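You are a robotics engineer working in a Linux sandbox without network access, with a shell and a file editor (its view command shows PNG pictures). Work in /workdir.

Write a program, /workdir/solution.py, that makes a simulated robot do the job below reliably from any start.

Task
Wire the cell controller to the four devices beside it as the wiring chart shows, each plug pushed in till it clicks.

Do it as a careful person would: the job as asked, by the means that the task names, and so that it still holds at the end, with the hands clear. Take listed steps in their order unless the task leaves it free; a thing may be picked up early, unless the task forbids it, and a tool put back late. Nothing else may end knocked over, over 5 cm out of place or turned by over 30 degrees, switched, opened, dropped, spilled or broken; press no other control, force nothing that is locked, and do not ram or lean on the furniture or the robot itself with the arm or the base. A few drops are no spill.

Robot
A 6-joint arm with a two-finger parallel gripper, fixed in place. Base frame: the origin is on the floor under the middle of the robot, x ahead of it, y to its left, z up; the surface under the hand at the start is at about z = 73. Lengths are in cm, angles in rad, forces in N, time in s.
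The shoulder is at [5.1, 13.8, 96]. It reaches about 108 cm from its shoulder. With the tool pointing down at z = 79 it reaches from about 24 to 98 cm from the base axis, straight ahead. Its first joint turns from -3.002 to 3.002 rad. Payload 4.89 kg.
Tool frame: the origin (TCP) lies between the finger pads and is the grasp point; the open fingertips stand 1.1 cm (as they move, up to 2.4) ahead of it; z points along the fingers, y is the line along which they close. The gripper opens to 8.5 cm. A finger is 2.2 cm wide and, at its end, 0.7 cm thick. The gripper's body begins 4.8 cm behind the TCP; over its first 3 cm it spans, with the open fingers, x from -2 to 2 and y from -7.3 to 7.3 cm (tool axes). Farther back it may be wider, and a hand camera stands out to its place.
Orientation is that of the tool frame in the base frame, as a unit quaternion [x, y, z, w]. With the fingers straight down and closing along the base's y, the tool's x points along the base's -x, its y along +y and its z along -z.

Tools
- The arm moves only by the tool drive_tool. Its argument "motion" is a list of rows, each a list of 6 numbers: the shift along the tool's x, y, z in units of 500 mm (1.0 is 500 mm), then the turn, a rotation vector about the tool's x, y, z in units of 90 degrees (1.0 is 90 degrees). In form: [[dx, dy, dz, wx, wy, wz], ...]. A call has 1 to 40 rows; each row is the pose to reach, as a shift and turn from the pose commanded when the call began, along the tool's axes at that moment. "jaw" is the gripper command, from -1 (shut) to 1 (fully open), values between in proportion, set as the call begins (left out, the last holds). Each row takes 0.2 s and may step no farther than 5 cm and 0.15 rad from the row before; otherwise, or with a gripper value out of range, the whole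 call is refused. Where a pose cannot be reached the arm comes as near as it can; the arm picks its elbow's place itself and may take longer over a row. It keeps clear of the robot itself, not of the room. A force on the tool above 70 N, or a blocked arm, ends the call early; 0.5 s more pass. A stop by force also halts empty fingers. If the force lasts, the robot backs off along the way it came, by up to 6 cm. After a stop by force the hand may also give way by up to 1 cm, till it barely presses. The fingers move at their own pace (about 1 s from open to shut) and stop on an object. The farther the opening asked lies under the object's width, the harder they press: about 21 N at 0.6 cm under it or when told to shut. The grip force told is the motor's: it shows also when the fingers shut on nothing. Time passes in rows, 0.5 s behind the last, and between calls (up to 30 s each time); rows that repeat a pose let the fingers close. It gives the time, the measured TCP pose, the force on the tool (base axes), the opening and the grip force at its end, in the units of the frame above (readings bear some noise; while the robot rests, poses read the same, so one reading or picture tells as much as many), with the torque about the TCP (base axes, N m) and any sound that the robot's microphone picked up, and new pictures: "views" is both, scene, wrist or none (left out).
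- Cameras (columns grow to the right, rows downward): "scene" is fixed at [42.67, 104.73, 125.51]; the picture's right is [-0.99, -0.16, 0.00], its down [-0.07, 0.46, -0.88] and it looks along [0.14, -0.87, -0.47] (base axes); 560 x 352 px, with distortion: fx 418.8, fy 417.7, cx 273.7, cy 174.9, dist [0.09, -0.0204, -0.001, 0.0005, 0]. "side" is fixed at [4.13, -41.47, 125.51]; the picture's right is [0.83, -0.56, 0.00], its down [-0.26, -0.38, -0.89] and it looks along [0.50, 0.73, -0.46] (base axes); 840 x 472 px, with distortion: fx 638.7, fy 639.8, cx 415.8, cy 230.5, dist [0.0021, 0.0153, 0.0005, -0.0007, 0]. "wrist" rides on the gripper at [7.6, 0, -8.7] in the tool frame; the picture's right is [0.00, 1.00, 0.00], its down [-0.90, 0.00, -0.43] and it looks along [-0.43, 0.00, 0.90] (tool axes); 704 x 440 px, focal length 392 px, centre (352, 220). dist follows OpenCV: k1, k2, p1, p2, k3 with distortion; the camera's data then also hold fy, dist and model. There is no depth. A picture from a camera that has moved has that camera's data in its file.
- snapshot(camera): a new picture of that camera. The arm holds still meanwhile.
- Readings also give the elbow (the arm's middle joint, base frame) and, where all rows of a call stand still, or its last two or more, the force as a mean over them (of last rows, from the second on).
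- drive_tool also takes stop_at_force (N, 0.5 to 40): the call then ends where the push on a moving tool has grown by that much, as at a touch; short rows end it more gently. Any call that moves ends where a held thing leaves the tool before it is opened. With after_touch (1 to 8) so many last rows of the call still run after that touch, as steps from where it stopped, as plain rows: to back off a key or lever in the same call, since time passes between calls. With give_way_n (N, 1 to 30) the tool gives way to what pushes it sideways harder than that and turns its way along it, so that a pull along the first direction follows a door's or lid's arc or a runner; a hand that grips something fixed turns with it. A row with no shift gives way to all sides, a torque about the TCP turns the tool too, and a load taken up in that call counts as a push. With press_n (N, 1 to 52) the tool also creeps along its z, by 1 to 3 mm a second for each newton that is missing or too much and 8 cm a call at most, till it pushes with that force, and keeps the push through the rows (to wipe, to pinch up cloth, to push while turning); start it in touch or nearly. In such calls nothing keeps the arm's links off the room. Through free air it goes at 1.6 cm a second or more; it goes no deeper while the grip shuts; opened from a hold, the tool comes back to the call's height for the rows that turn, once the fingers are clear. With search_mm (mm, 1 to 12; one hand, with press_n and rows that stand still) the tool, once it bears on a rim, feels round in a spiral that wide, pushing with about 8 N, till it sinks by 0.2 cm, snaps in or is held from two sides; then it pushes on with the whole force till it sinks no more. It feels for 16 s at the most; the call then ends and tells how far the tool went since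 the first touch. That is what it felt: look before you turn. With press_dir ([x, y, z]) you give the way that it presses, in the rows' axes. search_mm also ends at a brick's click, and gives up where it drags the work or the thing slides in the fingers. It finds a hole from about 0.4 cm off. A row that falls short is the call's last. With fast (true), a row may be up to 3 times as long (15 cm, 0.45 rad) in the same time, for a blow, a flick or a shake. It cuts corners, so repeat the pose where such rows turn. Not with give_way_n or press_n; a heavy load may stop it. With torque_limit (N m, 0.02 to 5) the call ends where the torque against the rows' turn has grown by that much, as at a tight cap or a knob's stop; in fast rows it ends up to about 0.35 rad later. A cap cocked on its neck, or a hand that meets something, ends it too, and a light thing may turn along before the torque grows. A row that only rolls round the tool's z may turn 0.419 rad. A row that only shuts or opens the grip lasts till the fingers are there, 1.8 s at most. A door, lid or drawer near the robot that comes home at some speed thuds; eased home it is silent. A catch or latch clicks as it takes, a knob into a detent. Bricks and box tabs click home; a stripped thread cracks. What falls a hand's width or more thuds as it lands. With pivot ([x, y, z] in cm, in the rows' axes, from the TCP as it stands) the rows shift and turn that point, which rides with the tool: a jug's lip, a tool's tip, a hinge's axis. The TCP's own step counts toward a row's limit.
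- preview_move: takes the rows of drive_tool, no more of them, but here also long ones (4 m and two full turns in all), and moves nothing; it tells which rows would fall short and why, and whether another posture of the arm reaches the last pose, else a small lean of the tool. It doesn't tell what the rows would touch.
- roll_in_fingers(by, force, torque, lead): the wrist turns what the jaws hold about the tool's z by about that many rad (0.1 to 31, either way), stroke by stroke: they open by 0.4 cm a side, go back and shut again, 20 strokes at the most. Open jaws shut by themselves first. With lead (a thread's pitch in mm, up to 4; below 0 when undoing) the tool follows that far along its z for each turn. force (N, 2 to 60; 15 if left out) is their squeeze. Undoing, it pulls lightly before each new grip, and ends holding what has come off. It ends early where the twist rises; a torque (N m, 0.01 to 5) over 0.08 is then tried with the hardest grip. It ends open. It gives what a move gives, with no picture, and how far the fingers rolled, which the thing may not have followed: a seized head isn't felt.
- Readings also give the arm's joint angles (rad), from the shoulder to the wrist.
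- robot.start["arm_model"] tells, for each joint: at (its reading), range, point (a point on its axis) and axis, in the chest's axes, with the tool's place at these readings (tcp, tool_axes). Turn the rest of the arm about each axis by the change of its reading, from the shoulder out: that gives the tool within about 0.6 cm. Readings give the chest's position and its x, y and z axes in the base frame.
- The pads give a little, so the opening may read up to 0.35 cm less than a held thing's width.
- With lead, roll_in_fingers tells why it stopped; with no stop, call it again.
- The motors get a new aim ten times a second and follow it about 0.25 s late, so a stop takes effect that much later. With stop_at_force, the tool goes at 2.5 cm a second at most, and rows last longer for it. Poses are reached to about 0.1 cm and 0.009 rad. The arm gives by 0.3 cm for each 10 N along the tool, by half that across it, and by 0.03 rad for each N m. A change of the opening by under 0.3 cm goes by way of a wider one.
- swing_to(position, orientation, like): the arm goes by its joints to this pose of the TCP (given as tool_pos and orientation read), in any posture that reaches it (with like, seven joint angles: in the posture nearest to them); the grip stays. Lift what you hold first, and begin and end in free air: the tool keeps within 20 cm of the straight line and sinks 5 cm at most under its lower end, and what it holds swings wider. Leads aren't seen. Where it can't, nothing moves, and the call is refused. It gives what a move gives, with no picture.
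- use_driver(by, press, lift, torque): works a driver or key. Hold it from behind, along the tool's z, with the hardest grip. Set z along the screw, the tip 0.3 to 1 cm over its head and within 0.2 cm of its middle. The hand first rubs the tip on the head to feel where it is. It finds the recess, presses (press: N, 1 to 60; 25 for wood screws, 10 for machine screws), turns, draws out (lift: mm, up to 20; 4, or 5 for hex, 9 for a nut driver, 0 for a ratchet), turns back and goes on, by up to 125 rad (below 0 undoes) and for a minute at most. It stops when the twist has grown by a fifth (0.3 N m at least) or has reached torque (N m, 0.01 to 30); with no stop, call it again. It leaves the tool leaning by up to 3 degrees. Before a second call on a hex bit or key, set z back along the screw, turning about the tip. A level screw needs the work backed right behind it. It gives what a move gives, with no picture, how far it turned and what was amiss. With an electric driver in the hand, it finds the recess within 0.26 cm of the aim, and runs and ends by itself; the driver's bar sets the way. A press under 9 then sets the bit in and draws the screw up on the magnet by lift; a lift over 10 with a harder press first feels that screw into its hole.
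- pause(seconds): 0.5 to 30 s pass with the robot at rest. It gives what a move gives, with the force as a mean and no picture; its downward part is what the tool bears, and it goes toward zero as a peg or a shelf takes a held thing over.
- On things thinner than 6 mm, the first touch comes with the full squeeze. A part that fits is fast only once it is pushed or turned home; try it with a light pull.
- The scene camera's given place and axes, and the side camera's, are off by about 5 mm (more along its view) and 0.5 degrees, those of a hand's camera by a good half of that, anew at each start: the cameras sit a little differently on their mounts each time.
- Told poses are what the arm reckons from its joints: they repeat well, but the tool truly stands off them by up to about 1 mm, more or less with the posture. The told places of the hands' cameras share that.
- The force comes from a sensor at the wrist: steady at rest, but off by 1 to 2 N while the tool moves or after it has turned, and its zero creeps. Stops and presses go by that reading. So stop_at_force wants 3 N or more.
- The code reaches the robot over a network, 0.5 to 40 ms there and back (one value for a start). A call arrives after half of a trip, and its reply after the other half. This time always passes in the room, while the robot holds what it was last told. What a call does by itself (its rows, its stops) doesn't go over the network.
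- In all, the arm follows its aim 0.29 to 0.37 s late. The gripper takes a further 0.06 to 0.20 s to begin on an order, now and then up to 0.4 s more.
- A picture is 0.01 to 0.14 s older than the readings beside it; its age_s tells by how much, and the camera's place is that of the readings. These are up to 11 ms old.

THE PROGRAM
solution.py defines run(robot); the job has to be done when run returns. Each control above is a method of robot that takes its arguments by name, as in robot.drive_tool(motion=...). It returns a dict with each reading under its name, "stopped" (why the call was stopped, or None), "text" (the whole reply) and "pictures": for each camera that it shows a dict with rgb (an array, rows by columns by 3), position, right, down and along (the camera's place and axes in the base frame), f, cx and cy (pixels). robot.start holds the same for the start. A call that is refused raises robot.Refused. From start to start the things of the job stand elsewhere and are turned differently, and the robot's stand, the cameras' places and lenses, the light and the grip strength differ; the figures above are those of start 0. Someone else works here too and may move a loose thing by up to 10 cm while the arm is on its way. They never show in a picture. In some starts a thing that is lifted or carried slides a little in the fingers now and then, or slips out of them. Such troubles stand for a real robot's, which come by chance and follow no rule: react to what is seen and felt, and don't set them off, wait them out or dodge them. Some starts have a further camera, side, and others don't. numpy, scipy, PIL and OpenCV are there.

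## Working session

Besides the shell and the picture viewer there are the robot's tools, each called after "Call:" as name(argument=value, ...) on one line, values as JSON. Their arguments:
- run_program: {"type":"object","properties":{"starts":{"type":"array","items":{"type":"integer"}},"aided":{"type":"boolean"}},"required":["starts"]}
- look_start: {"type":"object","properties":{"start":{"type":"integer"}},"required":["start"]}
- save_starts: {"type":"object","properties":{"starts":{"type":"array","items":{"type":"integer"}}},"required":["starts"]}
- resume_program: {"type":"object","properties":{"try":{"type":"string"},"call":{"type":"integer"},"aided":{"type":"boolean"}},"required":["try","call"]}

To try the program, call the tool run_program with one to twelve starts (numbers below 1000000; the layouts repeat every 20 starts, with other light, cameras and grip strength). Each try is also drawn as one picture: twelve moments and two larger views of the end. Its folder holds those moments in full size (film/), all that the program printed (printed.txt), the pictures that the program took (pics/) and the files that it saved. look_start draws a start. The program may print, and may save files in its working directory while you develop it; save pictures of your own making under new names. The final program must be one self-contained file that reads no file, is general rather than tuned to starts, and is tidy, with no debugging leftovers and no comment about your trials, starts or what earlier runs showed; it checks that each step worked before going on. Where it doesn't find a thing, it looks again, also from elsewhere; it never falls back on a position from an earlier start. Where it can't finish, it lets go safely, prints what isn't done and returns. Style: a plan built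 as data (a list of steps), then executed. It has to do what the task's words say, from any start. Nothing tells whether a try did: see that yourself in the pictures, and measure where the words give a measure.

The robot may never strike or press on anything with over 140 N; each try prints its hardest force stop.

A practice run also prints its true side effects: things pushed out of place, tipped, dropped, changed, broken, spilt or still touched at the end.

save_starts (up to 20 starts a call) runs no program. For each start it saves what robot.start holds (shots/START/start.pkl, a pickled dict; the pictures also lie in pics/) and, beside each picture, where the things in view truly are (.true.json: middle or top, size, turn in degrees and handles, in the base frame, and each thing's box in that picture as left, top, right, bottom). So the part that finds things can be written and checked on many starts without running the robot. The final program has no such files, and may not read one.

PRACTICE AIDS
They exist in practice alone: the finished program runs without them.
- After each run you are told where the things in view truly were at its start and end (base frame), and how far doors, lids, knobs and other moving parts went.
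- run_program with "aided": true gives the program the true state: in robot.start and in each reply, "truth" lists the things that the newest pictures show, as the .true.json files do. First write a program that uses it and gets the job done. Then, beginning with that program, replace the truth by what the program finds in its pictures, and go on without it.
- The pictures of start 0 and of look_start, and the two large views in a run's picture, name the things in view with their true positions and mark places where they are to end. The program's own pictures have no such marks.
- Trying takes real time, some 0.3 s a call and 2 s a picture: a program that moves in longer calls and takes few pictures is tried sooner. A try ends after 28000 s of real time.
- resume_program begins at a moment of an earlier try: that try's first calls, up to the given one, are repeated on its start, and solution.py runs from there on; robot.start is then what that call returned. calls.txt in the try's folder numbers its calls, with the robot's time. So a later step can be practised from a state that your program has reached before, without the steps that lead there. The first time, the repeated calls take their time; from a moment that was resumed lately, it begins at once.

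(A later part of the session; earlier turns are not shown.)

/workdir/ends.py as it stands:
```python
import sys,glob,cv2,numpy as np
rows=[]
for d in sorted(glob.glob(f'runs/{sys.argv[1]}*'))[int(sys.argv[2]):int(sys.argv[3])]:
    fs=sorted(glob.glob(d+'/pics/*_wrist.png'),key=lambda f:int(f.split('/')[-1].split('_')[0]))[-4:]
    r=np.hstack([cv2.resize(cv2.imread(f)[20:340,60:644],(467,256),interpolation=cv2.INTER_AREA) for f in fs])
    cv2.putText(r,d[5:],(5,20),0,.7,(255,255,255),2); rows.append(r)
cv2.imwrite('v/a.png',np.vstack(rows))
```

View /workdir/v/a.png

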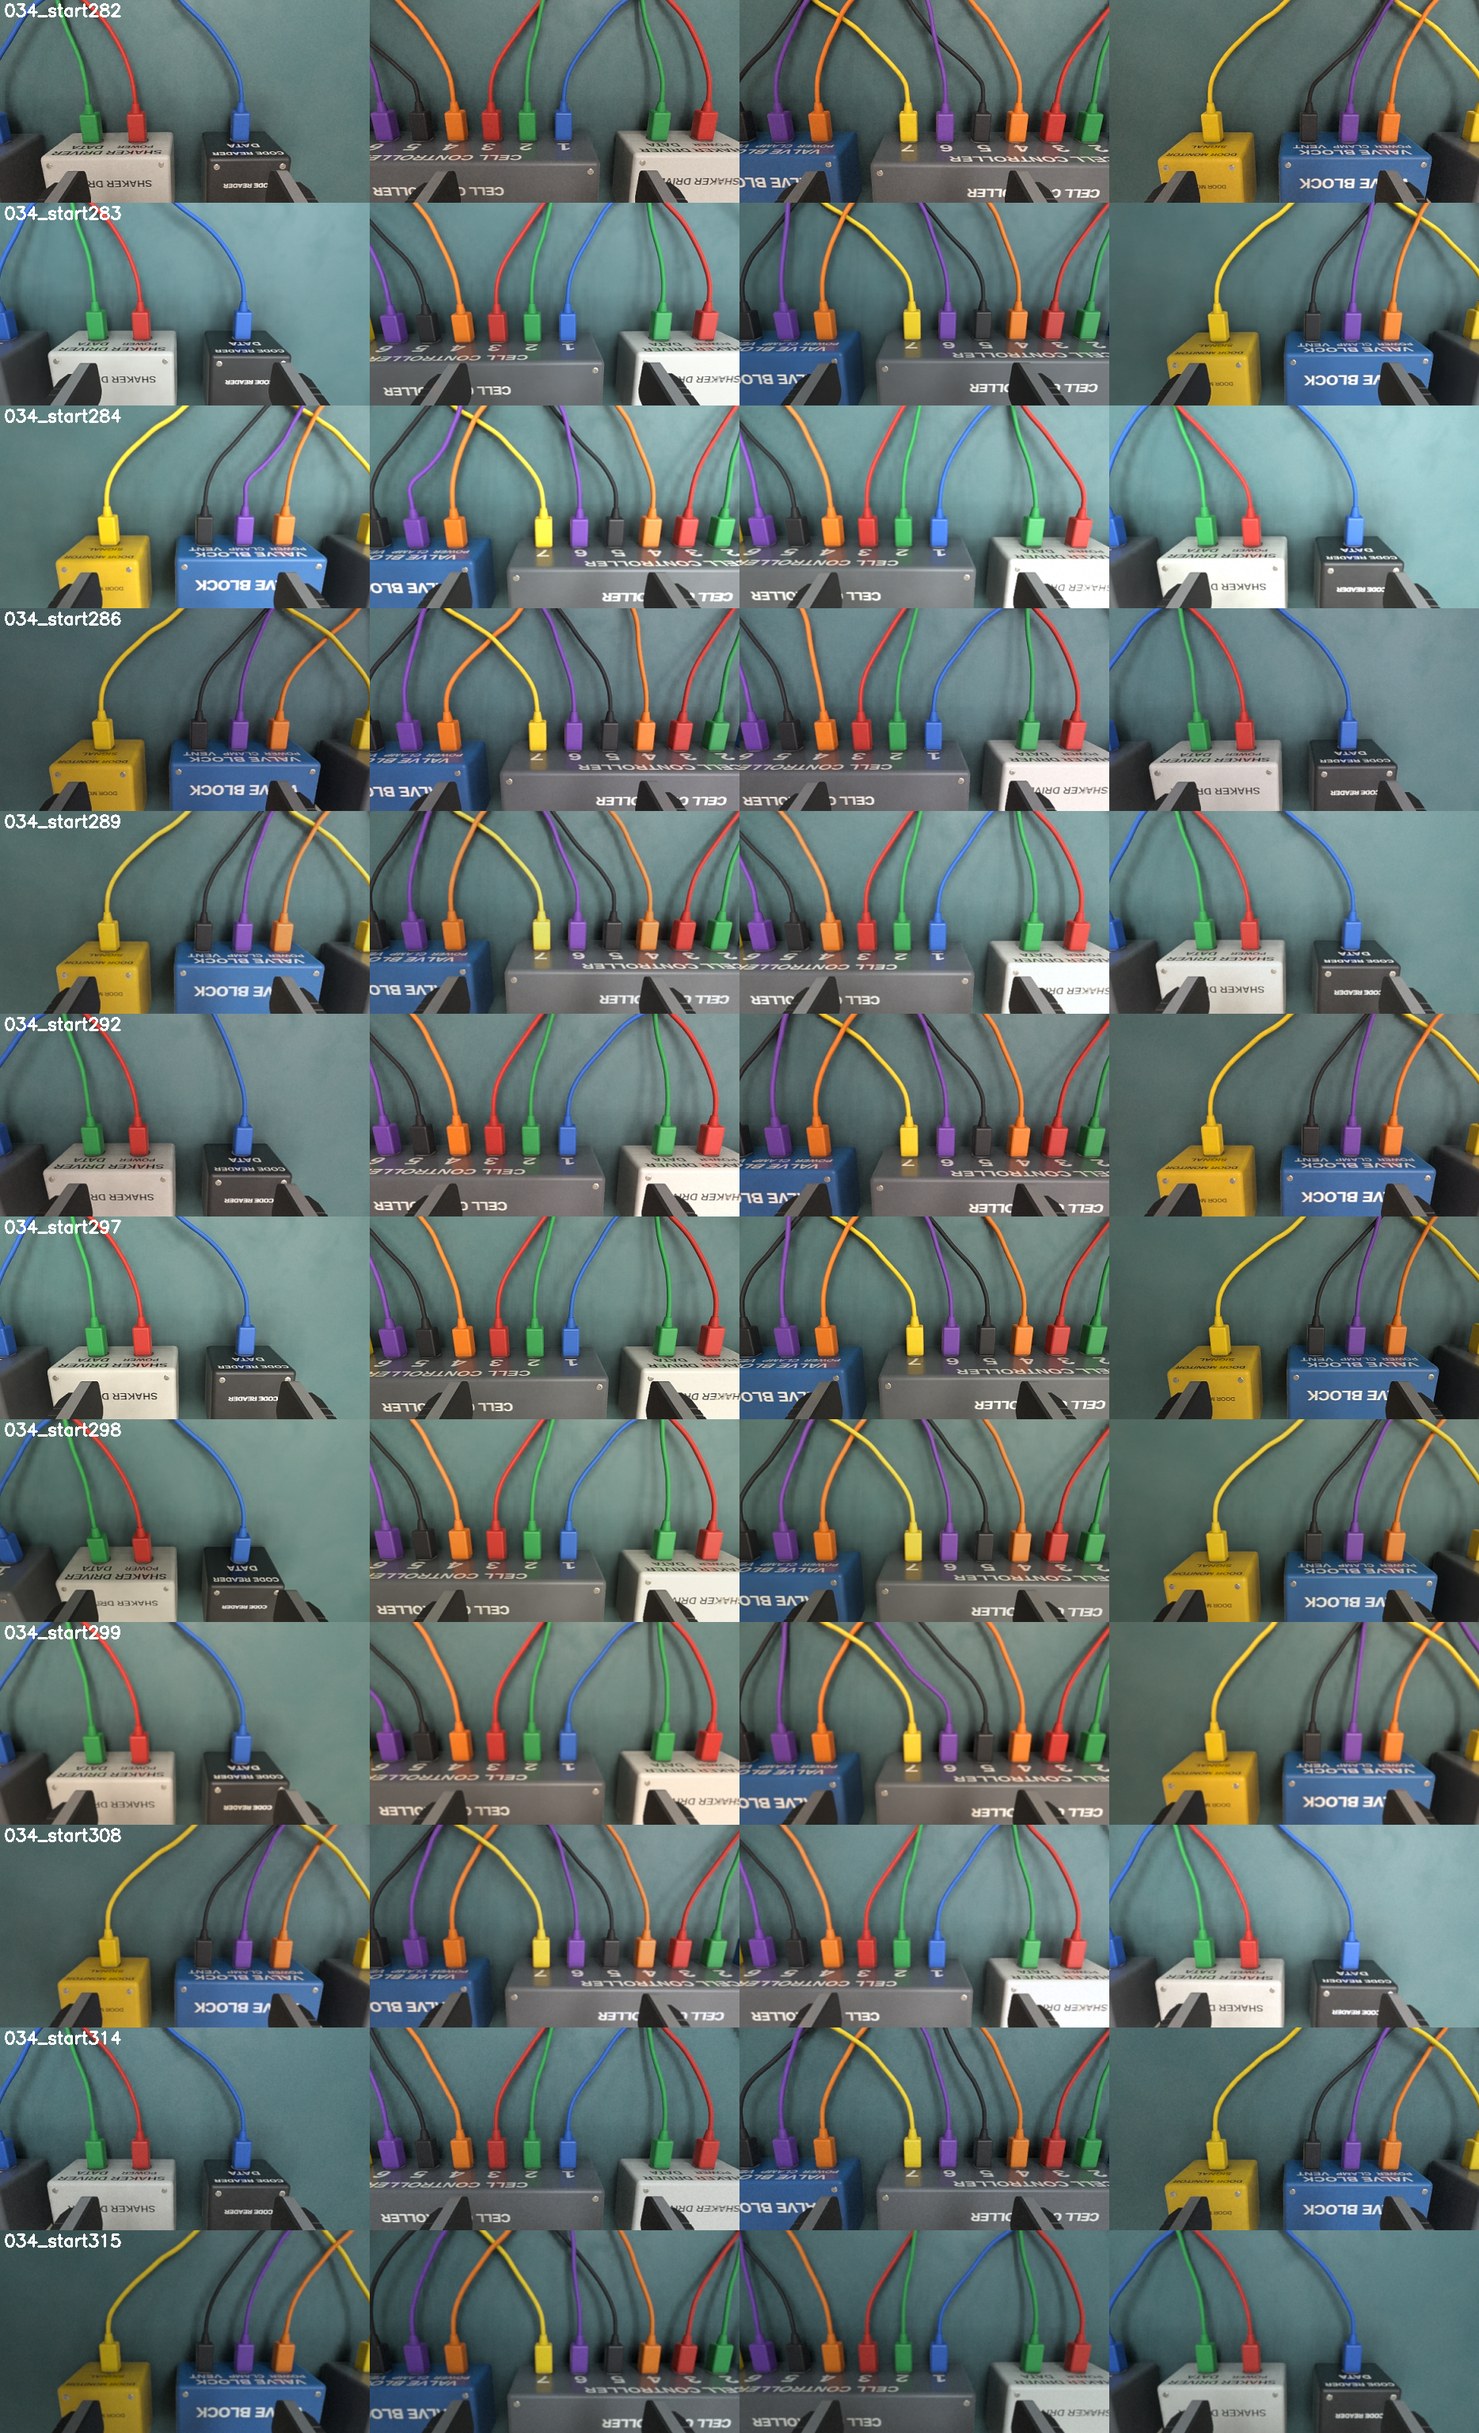

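Call:
run_program(starts=[48200,91321,7405,350667,12890,603411,77753,254916,830135,5594,469028,31246])

```text
start 48200: the program ran to its end; ended at 1278 s after 482 calls; force stops 0; side effects: none; picture: runs/035_start48200/film.png
truly, at the start (base frame, cm): blue lead middle [41.9, 46.2, 73.3]; blue plug middle [52.4, 51.3, 73.7], turned -75.0 degrees; blue plug middle [53.5, 47.0, 73.7], turned -75.0 degrees; green lead middle [52.9, 55.1, 73.3]; green plug middle [63.1, 51.5, 73.7], turned -106.0 degrees; green plug middle [61.8, 47.3, 73.7], turned -106.0 degrees; red lead middle [44.5, 39.5, 73.3]; red plug middle [55.7, 42.3, 73.7], turned -87.0 degrees; red plug middle [55.9, 37.9, 73.7], turned -87.0 degrees; orange lead middle [52.2, 25.7, 73.4]; orange plug middle [63.5, 24.1, 73.7], turned -107.0 degrees; orange plug middle [62.2, 19.9, 73.7], turned -109.0 degrees; black lead middle [48.3, 32.2, 73.4]; black plug middle [60.0, 33.4, 73.7], turned -94.0 degrees; black plug middle [59.5, 29.2, 73.7], turned -94.0 degrees; purple lead middle [52.4, -7.8, 73.3]
truly, at the end (base frame, cm): blue lead middle [56.3, 52.2, 75.3]; blue plug middle [65.3, 64.0, 75.8], turned -90.0 degrees; blue plug middle [65.3, 40.8, 75.8], turned -91.0 degrees; green lead middle [54.4, 44.5, 74.9]; green plug middle [65.3, 49.8, 75.8], turned -90.0 degrees; green plug middle [65.3, 37.3, 75.8], turned -90.0 degrees; red lead middle [54.9, 44.2, 74.8]; red plug middle [65.1, 54.2, 75.8], turned -89.0 degrees; red plug middle [65.0, 33.9, 75.8], turned -91.0 degrees; orange lead middle [54.8, 21.4, 74.3]; orange plug middle [65.1, 30.5, 75.8], turned -89.0 degrees; orange plug middle [65.1, 11.8, 75.8], turned -91.0 degrees; black lead middle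 [55.5, 15.7, 74.9]; black plug middle [65.3, 27.1, 75.8], turned -90.0 degrees; black plug middle [65.3, 4.2, 75.8], turned -90.0 degrees; purple lead middle [54.5, 15.8, 74.4]
there is more than the green plug between the fingers
there is more than the green plug between the fingers

start 91321: the program ran to its end; ended at 1133 s after 417 calls; force stops 0; side effects: none; picture: runs/035_start91321/film.png
truly, at the start (base frame, cm): blue lead middle [62.6, 39.1, 73.4]; blue plug middle [71.1, 47.1, 73.7], turned -57.0 degrees; blue plug middle [73.4, 43.4, 73.7], turned -58.0 degrees; green lead middle [52.3, 50.5, 73.3]; green plug middle [64.0, 50.3, 73.7], turned -102.0 degrees; green plug middle [63.1, 46.0, 73.7], turned -102.0 degrees; red lead middle [58.2, 34.6, 73.3]; red plug middle [69.3, 37.5, 73.7], turned -86.0 degrees; red plug middle [69.6, 33.1, 73.7], turned -87.0 degrees; orange lead middle [61.4, 10.8, 73.3]; orange plug middle [71.2, 16.4, 73.7], turned -67.0 degrees; orange plug middle [72.9, 12.4, 73.7], turned -67.0 degrees; black lead middle [59.4, 24.5, 73.3]; black plug middle [70.5, 27.9, 73.7], turned -84.0 degrees; black plug middle [71.0, 23.5, 73.7], turned -84.0 degrees; purple lead middle [50.9, -2.0, 73.3]
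truly, at the end (base frame, cm): blue lead middle [65.6, 47.3, 74.4]; blue plug middle [75.3, 59.0, 75.8], turned -90.0 degrees; blue plug middle [75.3, 35.7, 75.8], turned -90.0 degrees; green lead middle [64.3, 39.3, 74.4]; green plug middle [75.3, 44.8, 75.8], turned -90.0 degrees; green plug middle [75.3, 32.3, 75.8], turned -90.0 degrees; red lead middle [65.0, 39.1, 74.7]; red plug middle [75.1, 49.2, 75.8], turned -90.0 degrees; red plug middle [75.1, 28.9, 75.8], turned -90.0 degrees; orange lead middle [64.9, 16.6, 74.3]; orange plug middle [75.1, 25.5, 75.8], turned -90.0 degrees; orange plug middle [75.1, 6.8, 75.8], turned -90.0 degrees; black lead middle [65.6, 10.7, 74.4]; black plug middle [75.3, 22.1, 75.8], turned -91.0 degrees; black plug middle [75.3, -0.8, 75.8], turned -90.0 degrees; purple lead middle [64.4, 11.0, 74.6]
the fingers shut to 0.00 cm at the yellow lead

start 7405: the program ran to its end; ended at 1077 s after 407 calls; force stops 0; side effects: none; picture: runs/035_start7405/film.png
truly, at the start (base frame, cm): blue lead middle [41.5, 49.4, 73.4]; blue plug middle [53.0, 52.8, 73.7], turned -82.0 degrees; blue plug middle [52.8, 48.6, 73.7], turned -81.0 degrees; green lead middle [51.1, 53.8, 73.3]; green plug middle [62.7, 53.8, 73.7], turned -101.0 degrees; green plug middle [61.9, 49.4, 73.7], turned -101.0 degrees; red lead middle [47.4, 43.7, 73.5]; red plug middle [58.7, 44.6, 73.7], turned -94.0 degrees; red plug middle [58.4, 40.2, 73.7], turned -95.0 degrees; orange lead middle [48.0, 19.6, 73.3]; orange plug middle [58.5, 24.3, 73.7], turned -77.0 degrees; orange plug middle [59.5, 20.1, 73.7], turned -77.0 degrees; black lead middle [50.9, 29.8, 73.3]; black plug middle [61.2, 35.4, 73.7], turned -73.0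 degrees; black plug middle [62.5, 31.2, 73.7], turned -73.0 degrees; purple lead middle [53.0, -9.4, 73.3]
truly, at the end (base frame, cm): blue lead middle [55.6, 52.3, 74.4]; blue plug middle [65.3, 64.0, 75.8], turned -89.0 degrees; blue plug middle [65.3, 40.7, 75.8], turned -90.0 degrees; green lead middle [54.3, 43.7, 74.3]; green plug middle [65.3, 49.8, 75.8], turned -90.0 degrees; green plug middle [65.3, 37.3, 75.8], turned -90.0 degrees; red lead middle [55.0, 43.8, 74.5]; red plug middle [65.1, 54.2, 75.8], turned -90.0 degrees; red plug middle [65.1, 33.9, 75.8], turned -90.0 degrees; orange lead middle [54.8, 20.9, 74.5]; orange plug middle [65.1, 30.5, 75.8], turned -90.0 degrees; orange plug middle [65.1, 11.8, 75.8], turned -90.0 degrees; black lead middle [55.6, 15.6, 74.4]; black plug middle [65.3, 27.1, 75.8], turned -90.0 degrees; black plug middle [65.3, 4.2, 75.8], turned -90.0 degrees; purple lead middle [54.4, 16.0, 74.7]

start 350667: the program ran to its end; ended at 1044 s after 386 calls; force stops 0; side effects: none; picture: runs/035_start350667/film.png
truly, at the start (base frame, cm): blue lead middle [62.2, 40.6, 73.3]; blue plug middle [73.9, 40.6, 73.7], turned -101.0 degrees; blue plug middle [73.1, 36.3, 73.7], turned -101.0 degrees; green lead middle [56.3, 47.9, 73.3]; green plug middle [65.4, 55.1, 73.7], turned -61.0 degrees; green plug middle [67.5, 51.2, 73.7], turned -63.0 degrees; red lead middle [56.4, 32.7, 73.3]; red plug middle [67.7, 31.0, 73.7], turned -110.0 degrees; red plug middle [66.2, 26.8, 73.7], turned -110.0 degrees; orange lead middle [53.5, 7.4, 73.3]; orange plug middle [63.2, 13.6, 73.7], turned -69.0 degrees; orange plug middle [64.8, 9.5, 73.7], turned -69.0 degrees; black lead middle [62.3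, 19.1, 73.3]; black plug middle [73.7, 21.6, 73.7], turned -89.0 degrees; black plug middle [73.8, 17.2, 73.7], turned -89.0 degrees; purple lead middle [53.7, -10.2, 73.3]
truly, at the end (base frame, cm): blue lead middle [65.5, 42.2, 74.8]; blue plug middle [75.3, 54.0, 75.8], turned -90.0 degrees; blue plug middle [75.3, 30.7, 75.8], turned -90.0 degrees; green lead middle [64.2, 33.7, 74.4]; green plug middle [75.3, 39.8, 75.8], turned -90.0 degrees; green plug middle [75.3, 27.3, 75.8], turned -90.0 degrees; red lead middle [65.1, 34.1, 74.3]; red plug middle [75.1, 44.2, 75.8], turned -90.0 degrees; red plug middle [75.1, 23.9, 75.8], turned -90.0 degrees; orange lead middle [64.8, 11.2, 74.4]; orange plug middle [75.1, 20.5, 75.8], turned -90.0 degrees; orange plug middle [75.1, 1.8, 75.8], turned -91.0 degrees; black lead middle [65.5, 5.6, 75.1]; black plug middle [75.3, 17.1, 75.8], turned -90.0 degrees; black plug middle [75.3, -5.8, 75.8], turned -90.0 degrees; purple lead middle [64.5, 5.5, 74.4]

start 12890: the program ran to its end; ended at 1071 s after 405 calls; force stops 0; side effects: none; picture: runs/035_start12890/film.png
truly, at the start (base frame, cm): blue lead middle [48.9, 49.5, 73.4]; blue plug middle [61.6, 50.6, 73.7], turned -96.0 degrees; blue plug middle [58.8, 45.0, 73.7], turned -92.0 degrees; green lead middle [49.7, 58.8, 73.3]; green plug middle [60.9, 62.0, 73.7], turned -85.0 degrees; green plug middle [61.2, 57.6, 73.7], turned -85.0 degrees; red lead middle [57.3, 45.8, 73.3]; red plug middle [67.8, 49.3, 73.7], turned -88.0 degrees; red plug middle [69.2, 44.9, 73.7], turned -86.0 degrees; orange lead middle [52.5, 26.5, 73.4]; orange plug middle [64.1, 23.2, 73.7], turned -113.0 degrees; orange plug middle [61.4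, 20.8, 73.7], turned -102.0 degrees; black lead middle [54.7, 29.5, 73.4]; black plug middle [66.0, 33.2, 73.7], turned -82.0 degrees; black plug middle [66.1, 28.9, 73.7], turned -83.0 degrees; purple lead middle [50.7, 4.6, 73.3]
truly, at the end (base frame, cm): blue lead middle [60.6, 52.3, 74.4]; blue plug middle [70.3, 64.0, 75.8], turned -90.0 degrees; blue plug middle [70.3, 40.7, 75.8], turned -90.0 degrees; green lead middle [59.1, 43.4, 74.5]; green plug middle [70.2, 49.8, 75.8], turned -90.0 degrees; green plug middle [70.2, 37.3, 75.9], turned -91.0 degrees; red lead middle [60.0, 44.0, 74.3]; red plug middle [70.1, 54.2, 75.8], turned -89.0 degrees; red plug middle [70.1, 33.9, 75.8], turned -91.0 degrees; orange lead middle [59.8, 21.2, 74.2]; orange plug middle [70.1, 30.5, 75.7], turned -90.0 degrees; orange plug middle [70.1, 11.8, 75.8], turned -90.0 degrees; black lead middle [60.5, 15.6, 74.8]; black plug middle [70.3, 27.1, 75.8], turned -90.0 degrees; black plug middle [70.3, 4.2, 75.8], turned -90.0 degrees; purple lead middle [59.5, 15.8, 74.3]

start 603411: the program ran to its end; ended at 1029 s after 383 calls; force stops 0; side effects: none; picture: runs/035_start603411/film.png
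truly, at the start (base frame, cm): blue lead middle [54.9, 40.4, 73.4]; blue plug middle [64.5, 47.7, 73.7], turned -60.0 degrees; blue plug middle [65.2, 44.2, 73.7], turned -55.0 degrees; green lead middle [61.4, 53.8, 73.3]; green plug middle [70.8, 60.6, 73.7], turned -65.0 degrees; green plug middle [72.7, 56.6, 73.7], turned -65.0 degrees; red lead middle [59.0, 36.3, 73.4]; red plug middle [69.9, 38.6, 73.7], turned -87.0 degrees; red plug middle [70.7, 35.2, 73.7], turned -89.0 degrees; orange lead middle [61.5, 12.6, 73.4]; orange plug middle [72.4, 16.1, 73.7], turned -86.0 degrees; orange plug middle [72.7, 11.7, 73.7], turned -86.0 degrees; black lead middle [56.6, 23.2, 73.3]; black plug middle [67.2, 28.0, 73.7], turned -77.0 degrees; black plug middle [68.2, 23.8, 73.7], turned -77.0 degrees; purple lead middle [51.5, -2.1, 73.3]
truly, at the end (base frame, cm): blue lead middle [65.7, 47.5, 75.0]; blue plug middle [75.3, 59.0, 75.8], turned -90.0 degrees; blue plug middle [75.3, 35.7, 75.8], turned -90.0 degrees; green lead middle [64.2, 38.6, 74.5]; green plug middle [75.3, 44.8, 75.9], turned -90.0 degrees; green plug middle [75.3, 32.3, 75.8], turned -90.0 degrees; red lead middle [65.0, 39.1, 75.0]; red plug middle [75.1, 49.2, 75.9], turned -89.0 degrees; red plug middle [75.1, 28.9, 75.8], turned -91.0 degrees; orange lead middle [64.8, 15.7, 74.3]; orange plug middle [75.1, 25.5, 75.8], turned -90.0 degrees; orange plug middle [75.1, 6.8, 75.8], turned -90.0 degrees; black lead middle [65.5, 10.6, 74.8]; black plug middle [75.3, 22.1, 75.8], turned -90.0 degrees; black plug middle [75.3, -0.8, 75.8], turned -90.0 degrees; purple lead middle [64.5, 11.0, 74.3]

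start 77753: the program ran to its end; ended at 1070 s after 408 calls; force stops 0; side effects: none; picture: runs/035_start77753/film.png
truly, at the start (base frame, cm): blue lead middle [66.9, 4.9, 73.4]; blue plug middle [76.1, -2.4, 73.7], turned -136.0 degrees; blue plug middle [72.7, -5.2, 73.7], turned -140.0 degrees; green lead middle [70.6, 10.7, 73.4]; green plug middle [82.3, 10.3, 73.7], turned -103.0 degrees; green plug middle [81.2, 6.1, 73.7], turned -103.0 degrees; red lead middle [61.3, -4.3, 73.4]; red plug middle [72.2, -10.4, 73.7], turned -126.0 degrees; red plug middle [67.4, -12.6, 73.7], turned -121.0 degrees; orange lead middle [42.3, -15.4, 73.3]; orange plug middle [52.7, -20.3, 73.7], turned -126.0 degrees; orange plug middle [50.1, -23.8, 73.7], turned -126.0 degrees; black lead middle [56.1, -7.1, 73.3]; black plug middle [63.0, -15.8, 73.7], turned -151.0 degrees; black plug middle [59.8, -18.6, 73.7], turned -155.0 degrees; purple lead middle [36.2, -26.5, 73.6]
truly, at the end (base frame, cm): blue lead middle [72.8, 1.3, 74.4]; blue plug middle [87.9, 2.6, 75.8], turned -135.0 degrees; blue plug middle [71.4, -13.8, 75.8], turned -135.0 degrees; green lead middle [65.5, -4.2, 74.9]; green plug middle [77.9, -7.4, 75.9], turned -135.0 degrees; green plug middle [69.0, -16.2, 75.8], turned -135.0 degrees; red lead middle [66.6, -4.1, 74.3]; red plug middle [80.8, -4.2, 75.8], turned -135.0 degrees; red plug middle [66.5, -18.5, 75.8], turned -135.0 degrees; orange lead middle [50.0, -20.4, 74.5]; orange plug middle [64.1, -20.9, 75.8], turned -135.0 degrees; orange plug middle [50.9, -34.1, 75.8], turned -135.0 degrees; black lead middle [46.8, -24.6, 74.6]; black plug middle [61.8, -23.5, 75.8], turned -135.0 degrees; black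 plug middle [45.7, -39.7, 75.8], turned -135.0 degrees; purple lead middle [46.0, -24.0, 74.2]
the fingers shut to 0.00 cm at the orange lead

start 254916: the program ran to its end; ended at 1100 s after 399 calls; force stops 0; side effects: none; picture: runs/035_start254916/film.png
truly, at the start (base frame, cm): blue lead middle [49.6, 47.5, 73.3]; blue plug middle [60.7, 51.0, 73.7], turned -83.0 degrees; blue plug middle [61.3, 46.6, 73.7], turned -83.0 degrees; green lead middle [48.4, 58.1, 73.3]; green plug middle [58.1, 64.5, 73.7], turned -67.0 degrees; green plug middle [59.8, 60.5, 73.7], turned -67.0 degrees; red lead middle [43.4, 34.9, 73.6]; red plug middle [52.3, 42.0, 73.7], turned -70.0 degrees; red plug middle [55.0, 37.5, 73.7], turned -65.0 degrees; orange lead middle [49.5, 22.9, 73.3]; orange plug middle [60.9, 22.6, 73.7], turned -101.0 degrees; orange plug middle [60.0, 18.3, 73.7], turned -103.0 degrees; black lead middle [47.9, 33.7, 73.4]; black plug middle [59.5, 32.3, 73.7], turned -109.0 degrees; black plug middle [58.2, 28.1, 73.7], turned -105.0 degrees; purple lead middle [50.5, -6.7, 73.3]
truly, at the end (base frame, cm): blue lead middle [55.5, 52.4, 74.6]; blue plug middle [65.3, 64.0, 75.8], turned -90.0 degrees; blue plug middle [65.3, 40.7, 75.8], turned -90.0 degrees; green lead middle [54.2, 43.7, 74.4]; green plug middle [65.3, 49.8, 75.8], turned -90.0 degrees; green plug middle [65.3, 37.3, 75.8], turned -90.0 degrees; red lead middle [55.1, 44.0, 74.2]; red plug middle [65.1, 54.2, 75.8], turned -90.0 degrees; red plug middle [65.1, 33.9, 75.8], turned -89.0 degrees; orange lead middle [54.8, 21.1, 74.4]; orange plug middle [65.1, 30.5, 75.8], turned -90.0 degrees; orange plug middle [65.1, 11.8, 75.8], turned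 -90.0 degrees; black lead middle [55.6, 15.6, 74.4]; black plug middle [65.3, 27.1, 75.8], turned -90.0 degrees; black plug middle [65.3, 4.2, 75.8], turned -90.0 degrees; purple lead middle [54.4, 15.9, 74.5]

start 830135: the program ran to its end; ended at 1012 s after 387 calls; force stops 0; side effects: none; picture: runs/035_start830135/film.png
truly, at the start (base frame, cm): blue lead middle [42.6, 46.1, 73.4]; blue plug middle [55.3, 47.4, 73.7], turned -87.0 degrees; blue plug middle [52.5, 43.4, 73.7], turned -85.0 degrees; green lead middle [42.4, 50.9, 73.4]; green plug middle [50.5, 59.3, 73.7], turned -55.0 degrees; green plug middle [53.1, 55.7, 73.7], turned -55.0 degrees; red lead middle [47.9, 38.0, 73.3]; red plug middle [59.3, 36.5, 73.7], turned -109.0 degrees; red plug middle [57.9, 32.3, 73.7], turned -109.0 degrees; orange lead middle [39.3, 20.8, 73.4]; orange plug middle [50.7, 18.8, 73.7], turned -111.0 degrees; orange plug middle [49.0, 14.5, 73.7], turned -111.0 degrees; black lead middle [46.0, 21.6, 73.9]; black plug middle [56.7, 25.9, 73.7], turned -78.0 degrees; black plug middle [57.6, 21.6, 73.7], turned -78.0 degrees; purple lead middle [34.6, -2.9, 73.3]
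truly, at the end (base frame, cm): blue lead middle [50.5, 47.4, 74.5]; blue plug middle [60.3, 59.0, 75.8], turned -90.0 degrees; blue plug middle [60.3, 35.7, 75.8], turned -91.0 degrees; green lead middle [49.2, 38.2, 74.5]; green plug middle [60.3, 44.8, 75.8], turned -90.0 degrees; green plug middle [60.3, 32.3, 75.7], turned -90.0 degrees; red lead middle [50.1, 39.0, 74.3]; red plug middle [60.1, 49.2, 75.8], turned -90.0 degrees; red plug middle [60.1, 28.9, 75.8], turned -90.0 degrees; orange lead middle [49.8, 16.5, 74.6]; orange plug middle [60.1, 25.5, 75.8], turned -90.0 degrees; orange plug middle [60.1, 6.8, 75.8], turned -90.0 degrees; black lead middle [50.5, 10.6, 74.7]; black plug middle [60.3, 22.1, 75.8], turned -90.0 degrees; black plug middle [60.3, -0.8, 75.8], turned -90.0 degrees; purple lead middle [49.5, 11.1, 74.5]

start 5594: the program ran to its end; ended at 1024 s after 381 calls; force stops 0; side effects: none; picture: runs/035_start5594/film.png
truly, at the start (base frame, cm): blue lead middle [49.1, 42.6, 73.3]; blue plug middle [60.0, 46.9, 73.7], turned -79.0 degrees; blue plug middle [60.8, 42.5, 73.7], turned -79.0 degrees; green lead middle [47.4, 59.1, 73.3]; green plug middle [58.9, 57.6, 73.7], turned -108.0 degrees; green plug middle [57.6, 53.5, 73.7], turned -108.0 degrees; red lead middle [56.7, 34.6, 73.3]; red plug middle [67.7, 37.8, 73.7], turned -85.0 degrees; red plug middle [68.1, 33.4, 73.7], turned -85.0 degrees; orange lead middle [54.1, 20.7, 73.4]; orange plug middle [65.1, 17.2, 73.7], turned -119.0 degrees; orange plug middle [62.9, 13.3, 73.7], turned -118.0 degrees; black lead middle [52.2, 22.9, 73.5]; black plug middle [62.4, 28.6, 73.7], turned -73.0 degrees; black plug middle [63.9, 24.4, 73.7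], turned -71.0 degrees; purple lead middle [44.7, -2.6, 73.3]
truly, at the end (base frame, cm): blue lead middle [60.5, 47.2, 74.6]; blue plug middle [70.3, 59.0, 75.8], turned -90.0 degrees; blue plug middle [70.3, 35.7, 75.8], turned -90.0 degrees; green lead middle [59.2, 38.6, 74.4]; green plug middle [70.3, 44.8, 75.8], turned -90.0 degrees; green plug middle [70.3, 32.3, 75.8], turned -90.0 degrees; red lead middle [60.0, 39.0, 74.3]; red plug middle [70.1, 49.2, 75.8], turned -90.0 degrees; red plug middle [70.1, 28.9, 75.8], turned -90.0 degrees; orange lead middle [59.8, 16.0, 74.6]; orange plug middle [70.1, 25.4, 75.8], turned -88.0 degrees; orange plug middle [70.1, 6.8, 75.8], turned -90.0 degrees; black lead middle [60.6, 10.2, 74.5]; black plug middle [70.3, 22.1, 75.8], turned -90.0 degrees; black plug middle [70.3, -0.8, 75.8], turned -90.0 degrees; purple lead middle [59.4, 10.8, 74.5]

start 469028: the program ran to its end; ended at 1103 s after 422 calls; force stops 0; side effects: none; picture: runs/035_start469028/film.png
truly, at the start (base frame, cm): blue lead middle [41.5, 34.7, 73.3]; blue plug middle [52.9, 37.3, 73.7], turned -88.0 degrees; blue plug middle [53.1, 32.9, 73.7], turned -88.0 degrees; green lead middle [48.1, 45.0, 73.3]; green plug middle [59.7, 45.2, 73.7], turned -100.0 degrees; green plug middle [59.0, 40.9, 73.7], turned -100.0 degrees; red lead middle [45.4, 24.4, 73.6]; red plug middle [56.5, 27.9, 73.7], turned -83.0 degrees; red plug middle [56.7, 22.7, 73.7], turned -87.0 degrees; orange lead middle [48.2, 4.8, 73.3]; orange plug middle [59.6, 6.2, 73.7], turned -94.0 degrees; orange plug middle [59.3, 1.8, 73.7], turned -94.0 degrees; black lead middle [48.3, 21.7, 73.4]; black plug middle [59.3, 18.0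, 73.7], turned -120.0 degrees; black plug middle [57.2, 14.1, 73.7], turned -117.0 degrees; purple lead middle [42.6, -11.6, 73.3]
truly, at the end (base frame, cm): blue lead middle [55.5, 37.3, 74.6]; blue plug middle [65.3, 49.0, 75.8], turned -90.0 degrees; blue plug middle [65.3, 25.7, 75.8], turned -90.0 degrees; green lead middle [54.2, 28.4, 74.5]; green plug middle [65.3, 34.8, 75.8], turned -90.0 degrees; green plug middle [65.3, 22.3, 75.8], turned -89.0 degrees; red lead middle [55.0, 29.2, 74.5]; red plug middle [65.1, 39.2, 75.8], turned -90.0 degrees; red plug middle [65.1, 18.9, 75.8], turned -91.0 degrees; orange lead middle [54.8, 6.2, 74.3]; orange plug middle [65.1, 15.5, 75.8], turned -90.0 degrees; orange plug middle [65.1, -3.2, 75.8], turned -90.0 degrees; black lead middle [55.7, 0.8, 74.9]; black plug middle [65.3, 12.1, 75.8], turned -89.0 degrees; black plug middle [65.3, -10.8, 75.8], turned -90.0 degrees; purple lead middle [54.5, 0.8, 74.3]
the black plug did not click into valve block VENT

start 31246: the program ran to its end; ended at 1065 s after 409 calls; force stops 0; side effects: none; picture: runs/035_start31246/film.png
truly, at the start (base frame, cm): blue lead middle [40.1, 50.9, 73.3]; blue plug middle [51.6, 50.6, 73.7], turned -101.0 degrees; blue plug middle [51.1, 46.4, 73.7], turned -103.0 degrees; green lead middle [48.3, 56.9, 73.3]; green plug middle [58.0, 63.3, 73.7], turned -67.0 degrees; green plug middle [59.7, 59.3, 73.7], turned -68.0 degrees; red lead middle [47.9, 40.0, 73.3]; red plug middle [59.4, 40.9, 73.7], turned -97.0 degrees; red plug middle [58.9, 36.5, 73.7], turned -97.0 degrees; orange lead middle [52.2, 18.6, 73.3]; orange plug middle [61.3, 22.7, 73.7], turned -54.0 degrees; orange plug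 middle [63.9, 19.2, 73.7], turned -54.0 degrees; black lead middle [48.3, 28.9, 73.3]; black plug middle [59.6, 31.8, 73.7], turned -87.0 degrees; black plug middle [59.8, 27.4, 73.7], turned -87.0 degrees; purple lead middle [46.7, -3.5, 73.3]
truly, at the end (base frame, cm): blue lead middle [55.6, 52.4, 74.4]; blue plug middle [65.3, 64.0, 75.8], turned -90.0 degrees; blue plug middle [65.3, 40.7, 75.8], turned -90.0 degrees; green lead middle [54.2, 43.4, 74.5]; green plug middle [65.3, 49.8, 75.7], turned -90.0 degrees; green plug middle [65.3, 37.3, 75.8], turned -90.0 degrees; red lead middle [55.0, 43.9, 74.3]; red plug middle [65.1, 54.2, 75.8], turned -90.0 degrees; red plug middle [65.1, 33.9, 75.8], turned -90.0 degrees; orange lead middle [55.0, 22.2, 74.2]; orange plug middle [65.1, 30.5, 75.8], turned -90.0 degrees; orange plug middle [65.1, 11.8, 75.8], turned -90.0 degrees; black lead middle [55.6, 15.9, 74.6]; black plug middle [65.4, 27.1, 75.8], turned -90.0 degrees; black plug middle [65.3, 4.2, 75.8], turned -90.0 degrees; purple lead middle [54.6, 15.9, 74.8]
the orange plug is not where it was
```

```bash
cd /workdir; cmp solution.py final_v9.py && cmp solution.py runs/035_start5594/solution.py && cmp solution.py runs/034_start282/solution.py && echo same; python ends.py 035 0 12; grep -H . runs/034_*/printed.txt runs/035_*/printed.txt
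```

```text
same
runs/034_start286/printed.txt:there is more than the black plug between the fingers
runs/034_start289/printed.txt:the fingers met something at the purple lead
runs/034_start314/printed.txt:the fingers shut to 0.00 cm at the black lead
runs/034_start315/printed.txt:the green plug did not click into shaker driver DATA
runs/035_start31246/printed.txt:the orange plug is not where it was
runs/035_start469028/printed.txt:the black plug did not click into valve block VENT
runs/035_start48200/printed.txt:there is more than the green plug between the fingers
runs/035_start48200/printed.txt:there is more than the green plug between the fingers
runs/035_start77753/printed.txt:the fingers shut to 0.00 cm at the orange lead
runs/035_start91321/printed.txt:the fingers shut to 0.00 cm at the yellow lead
```

View /workdir/v/a.png

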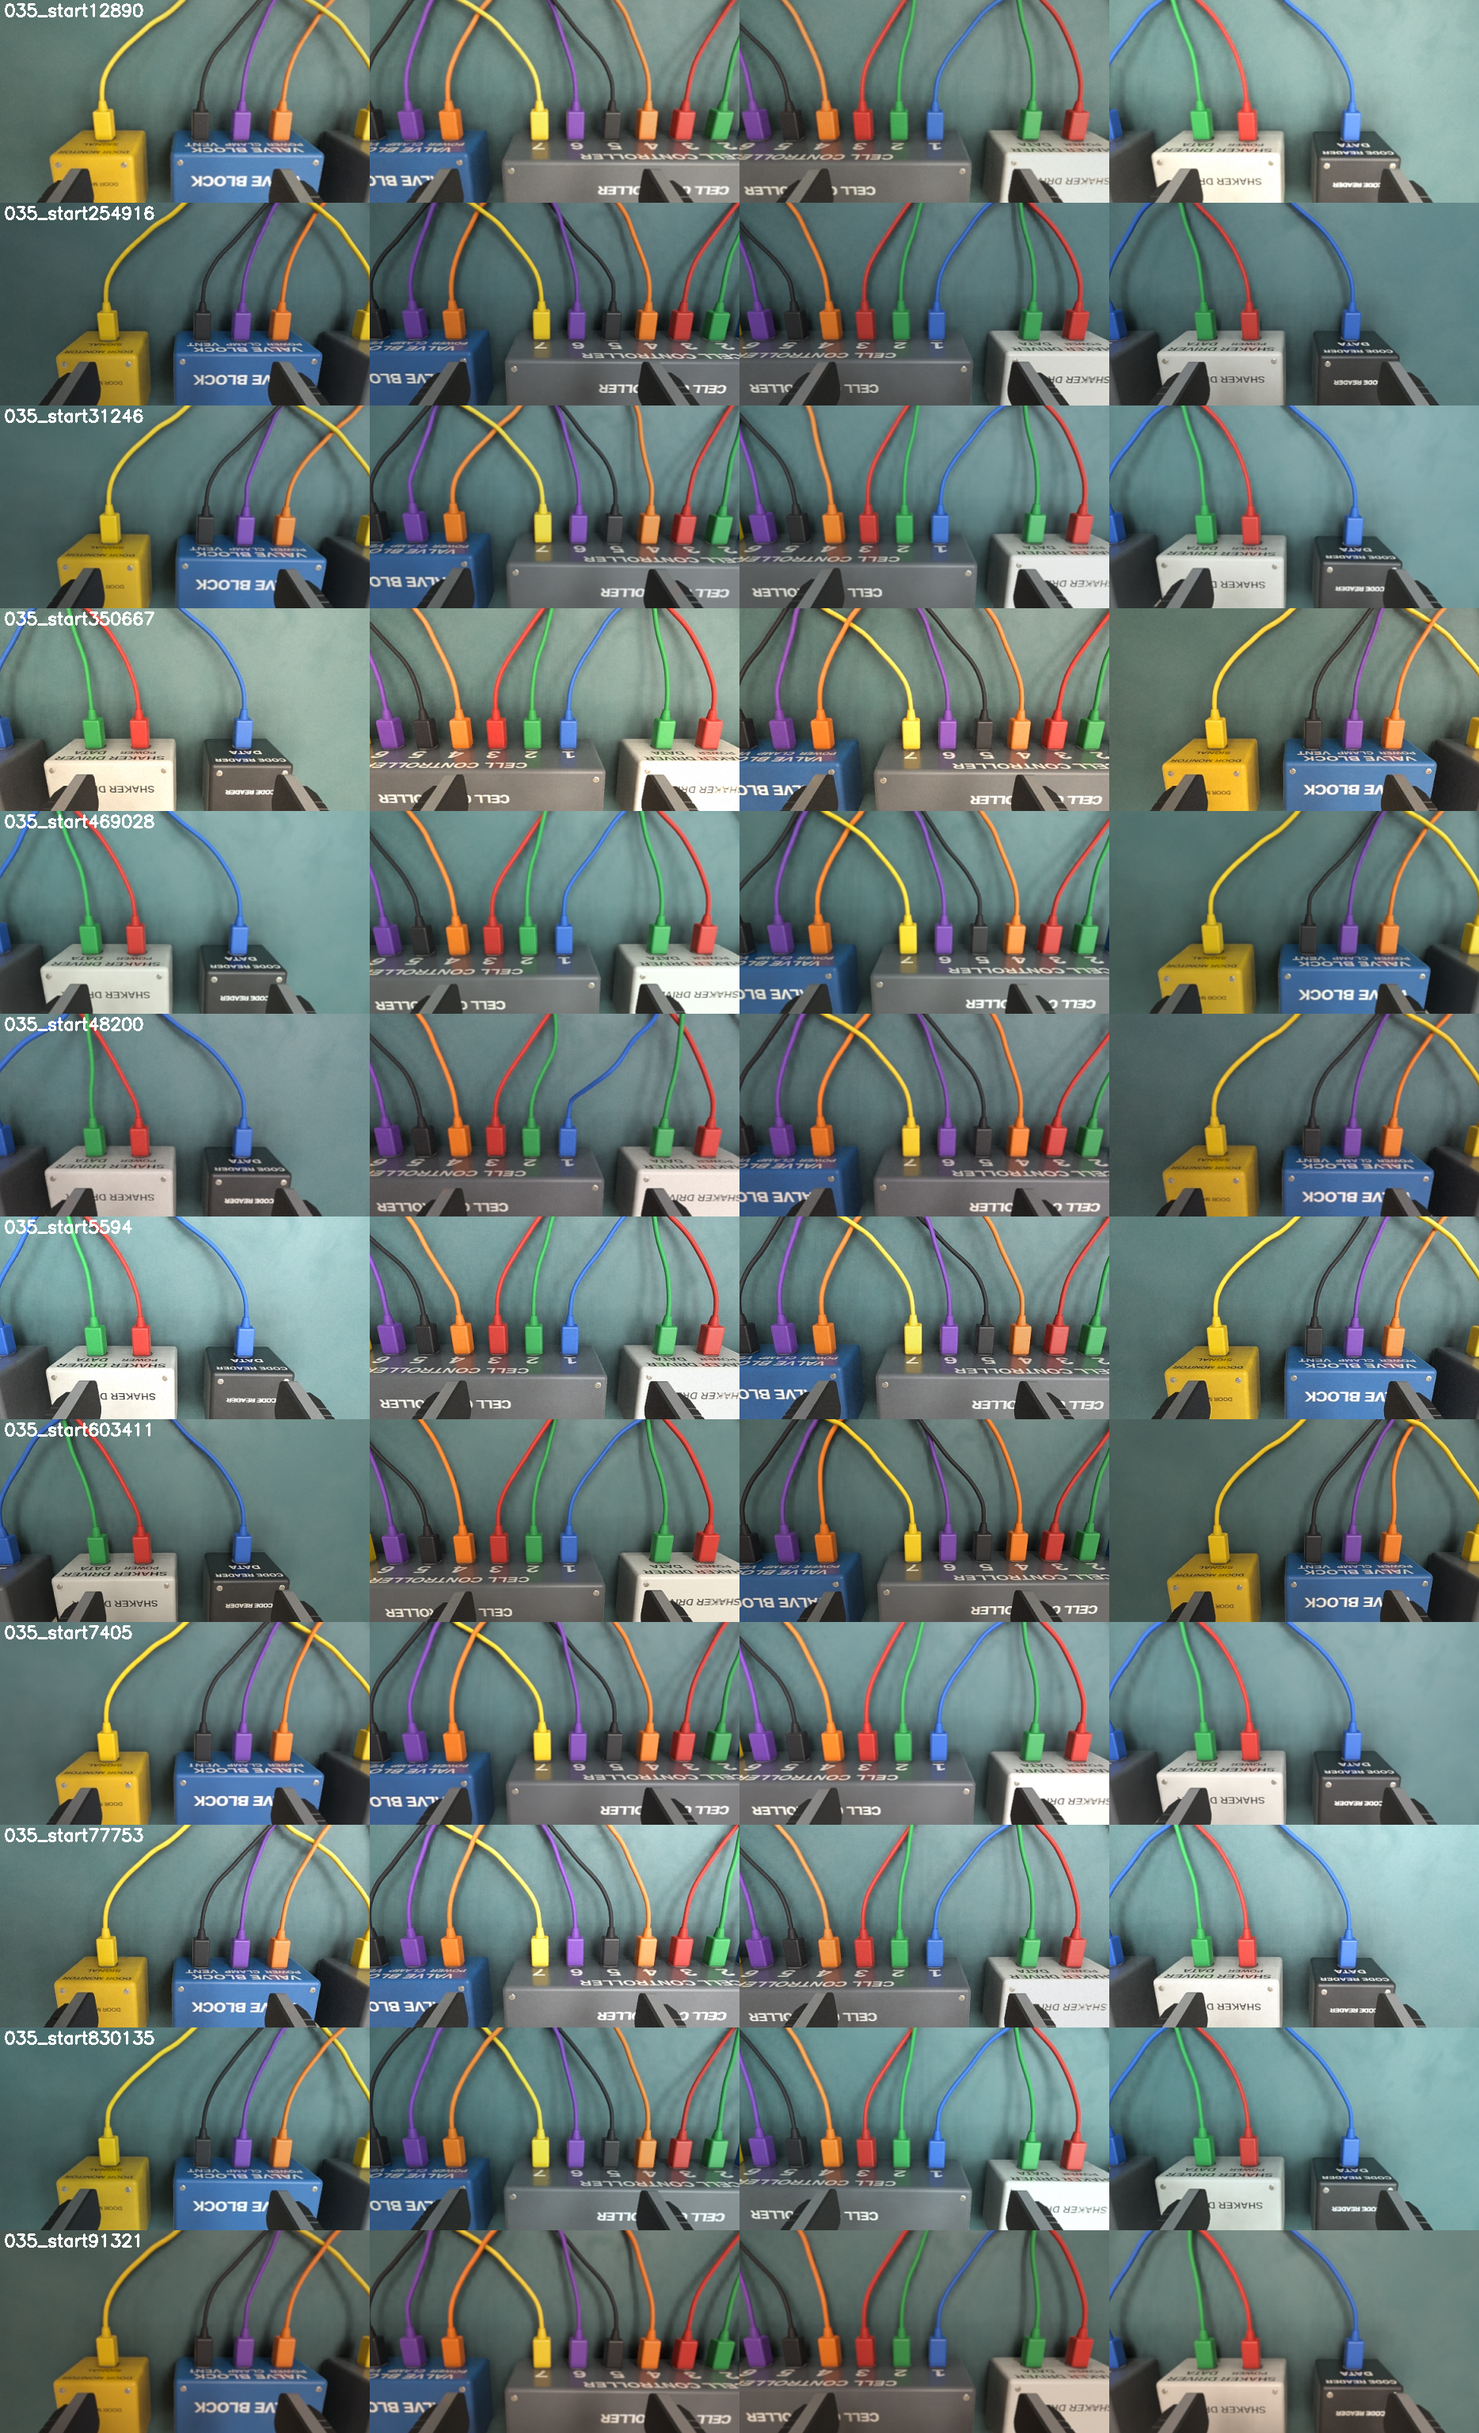

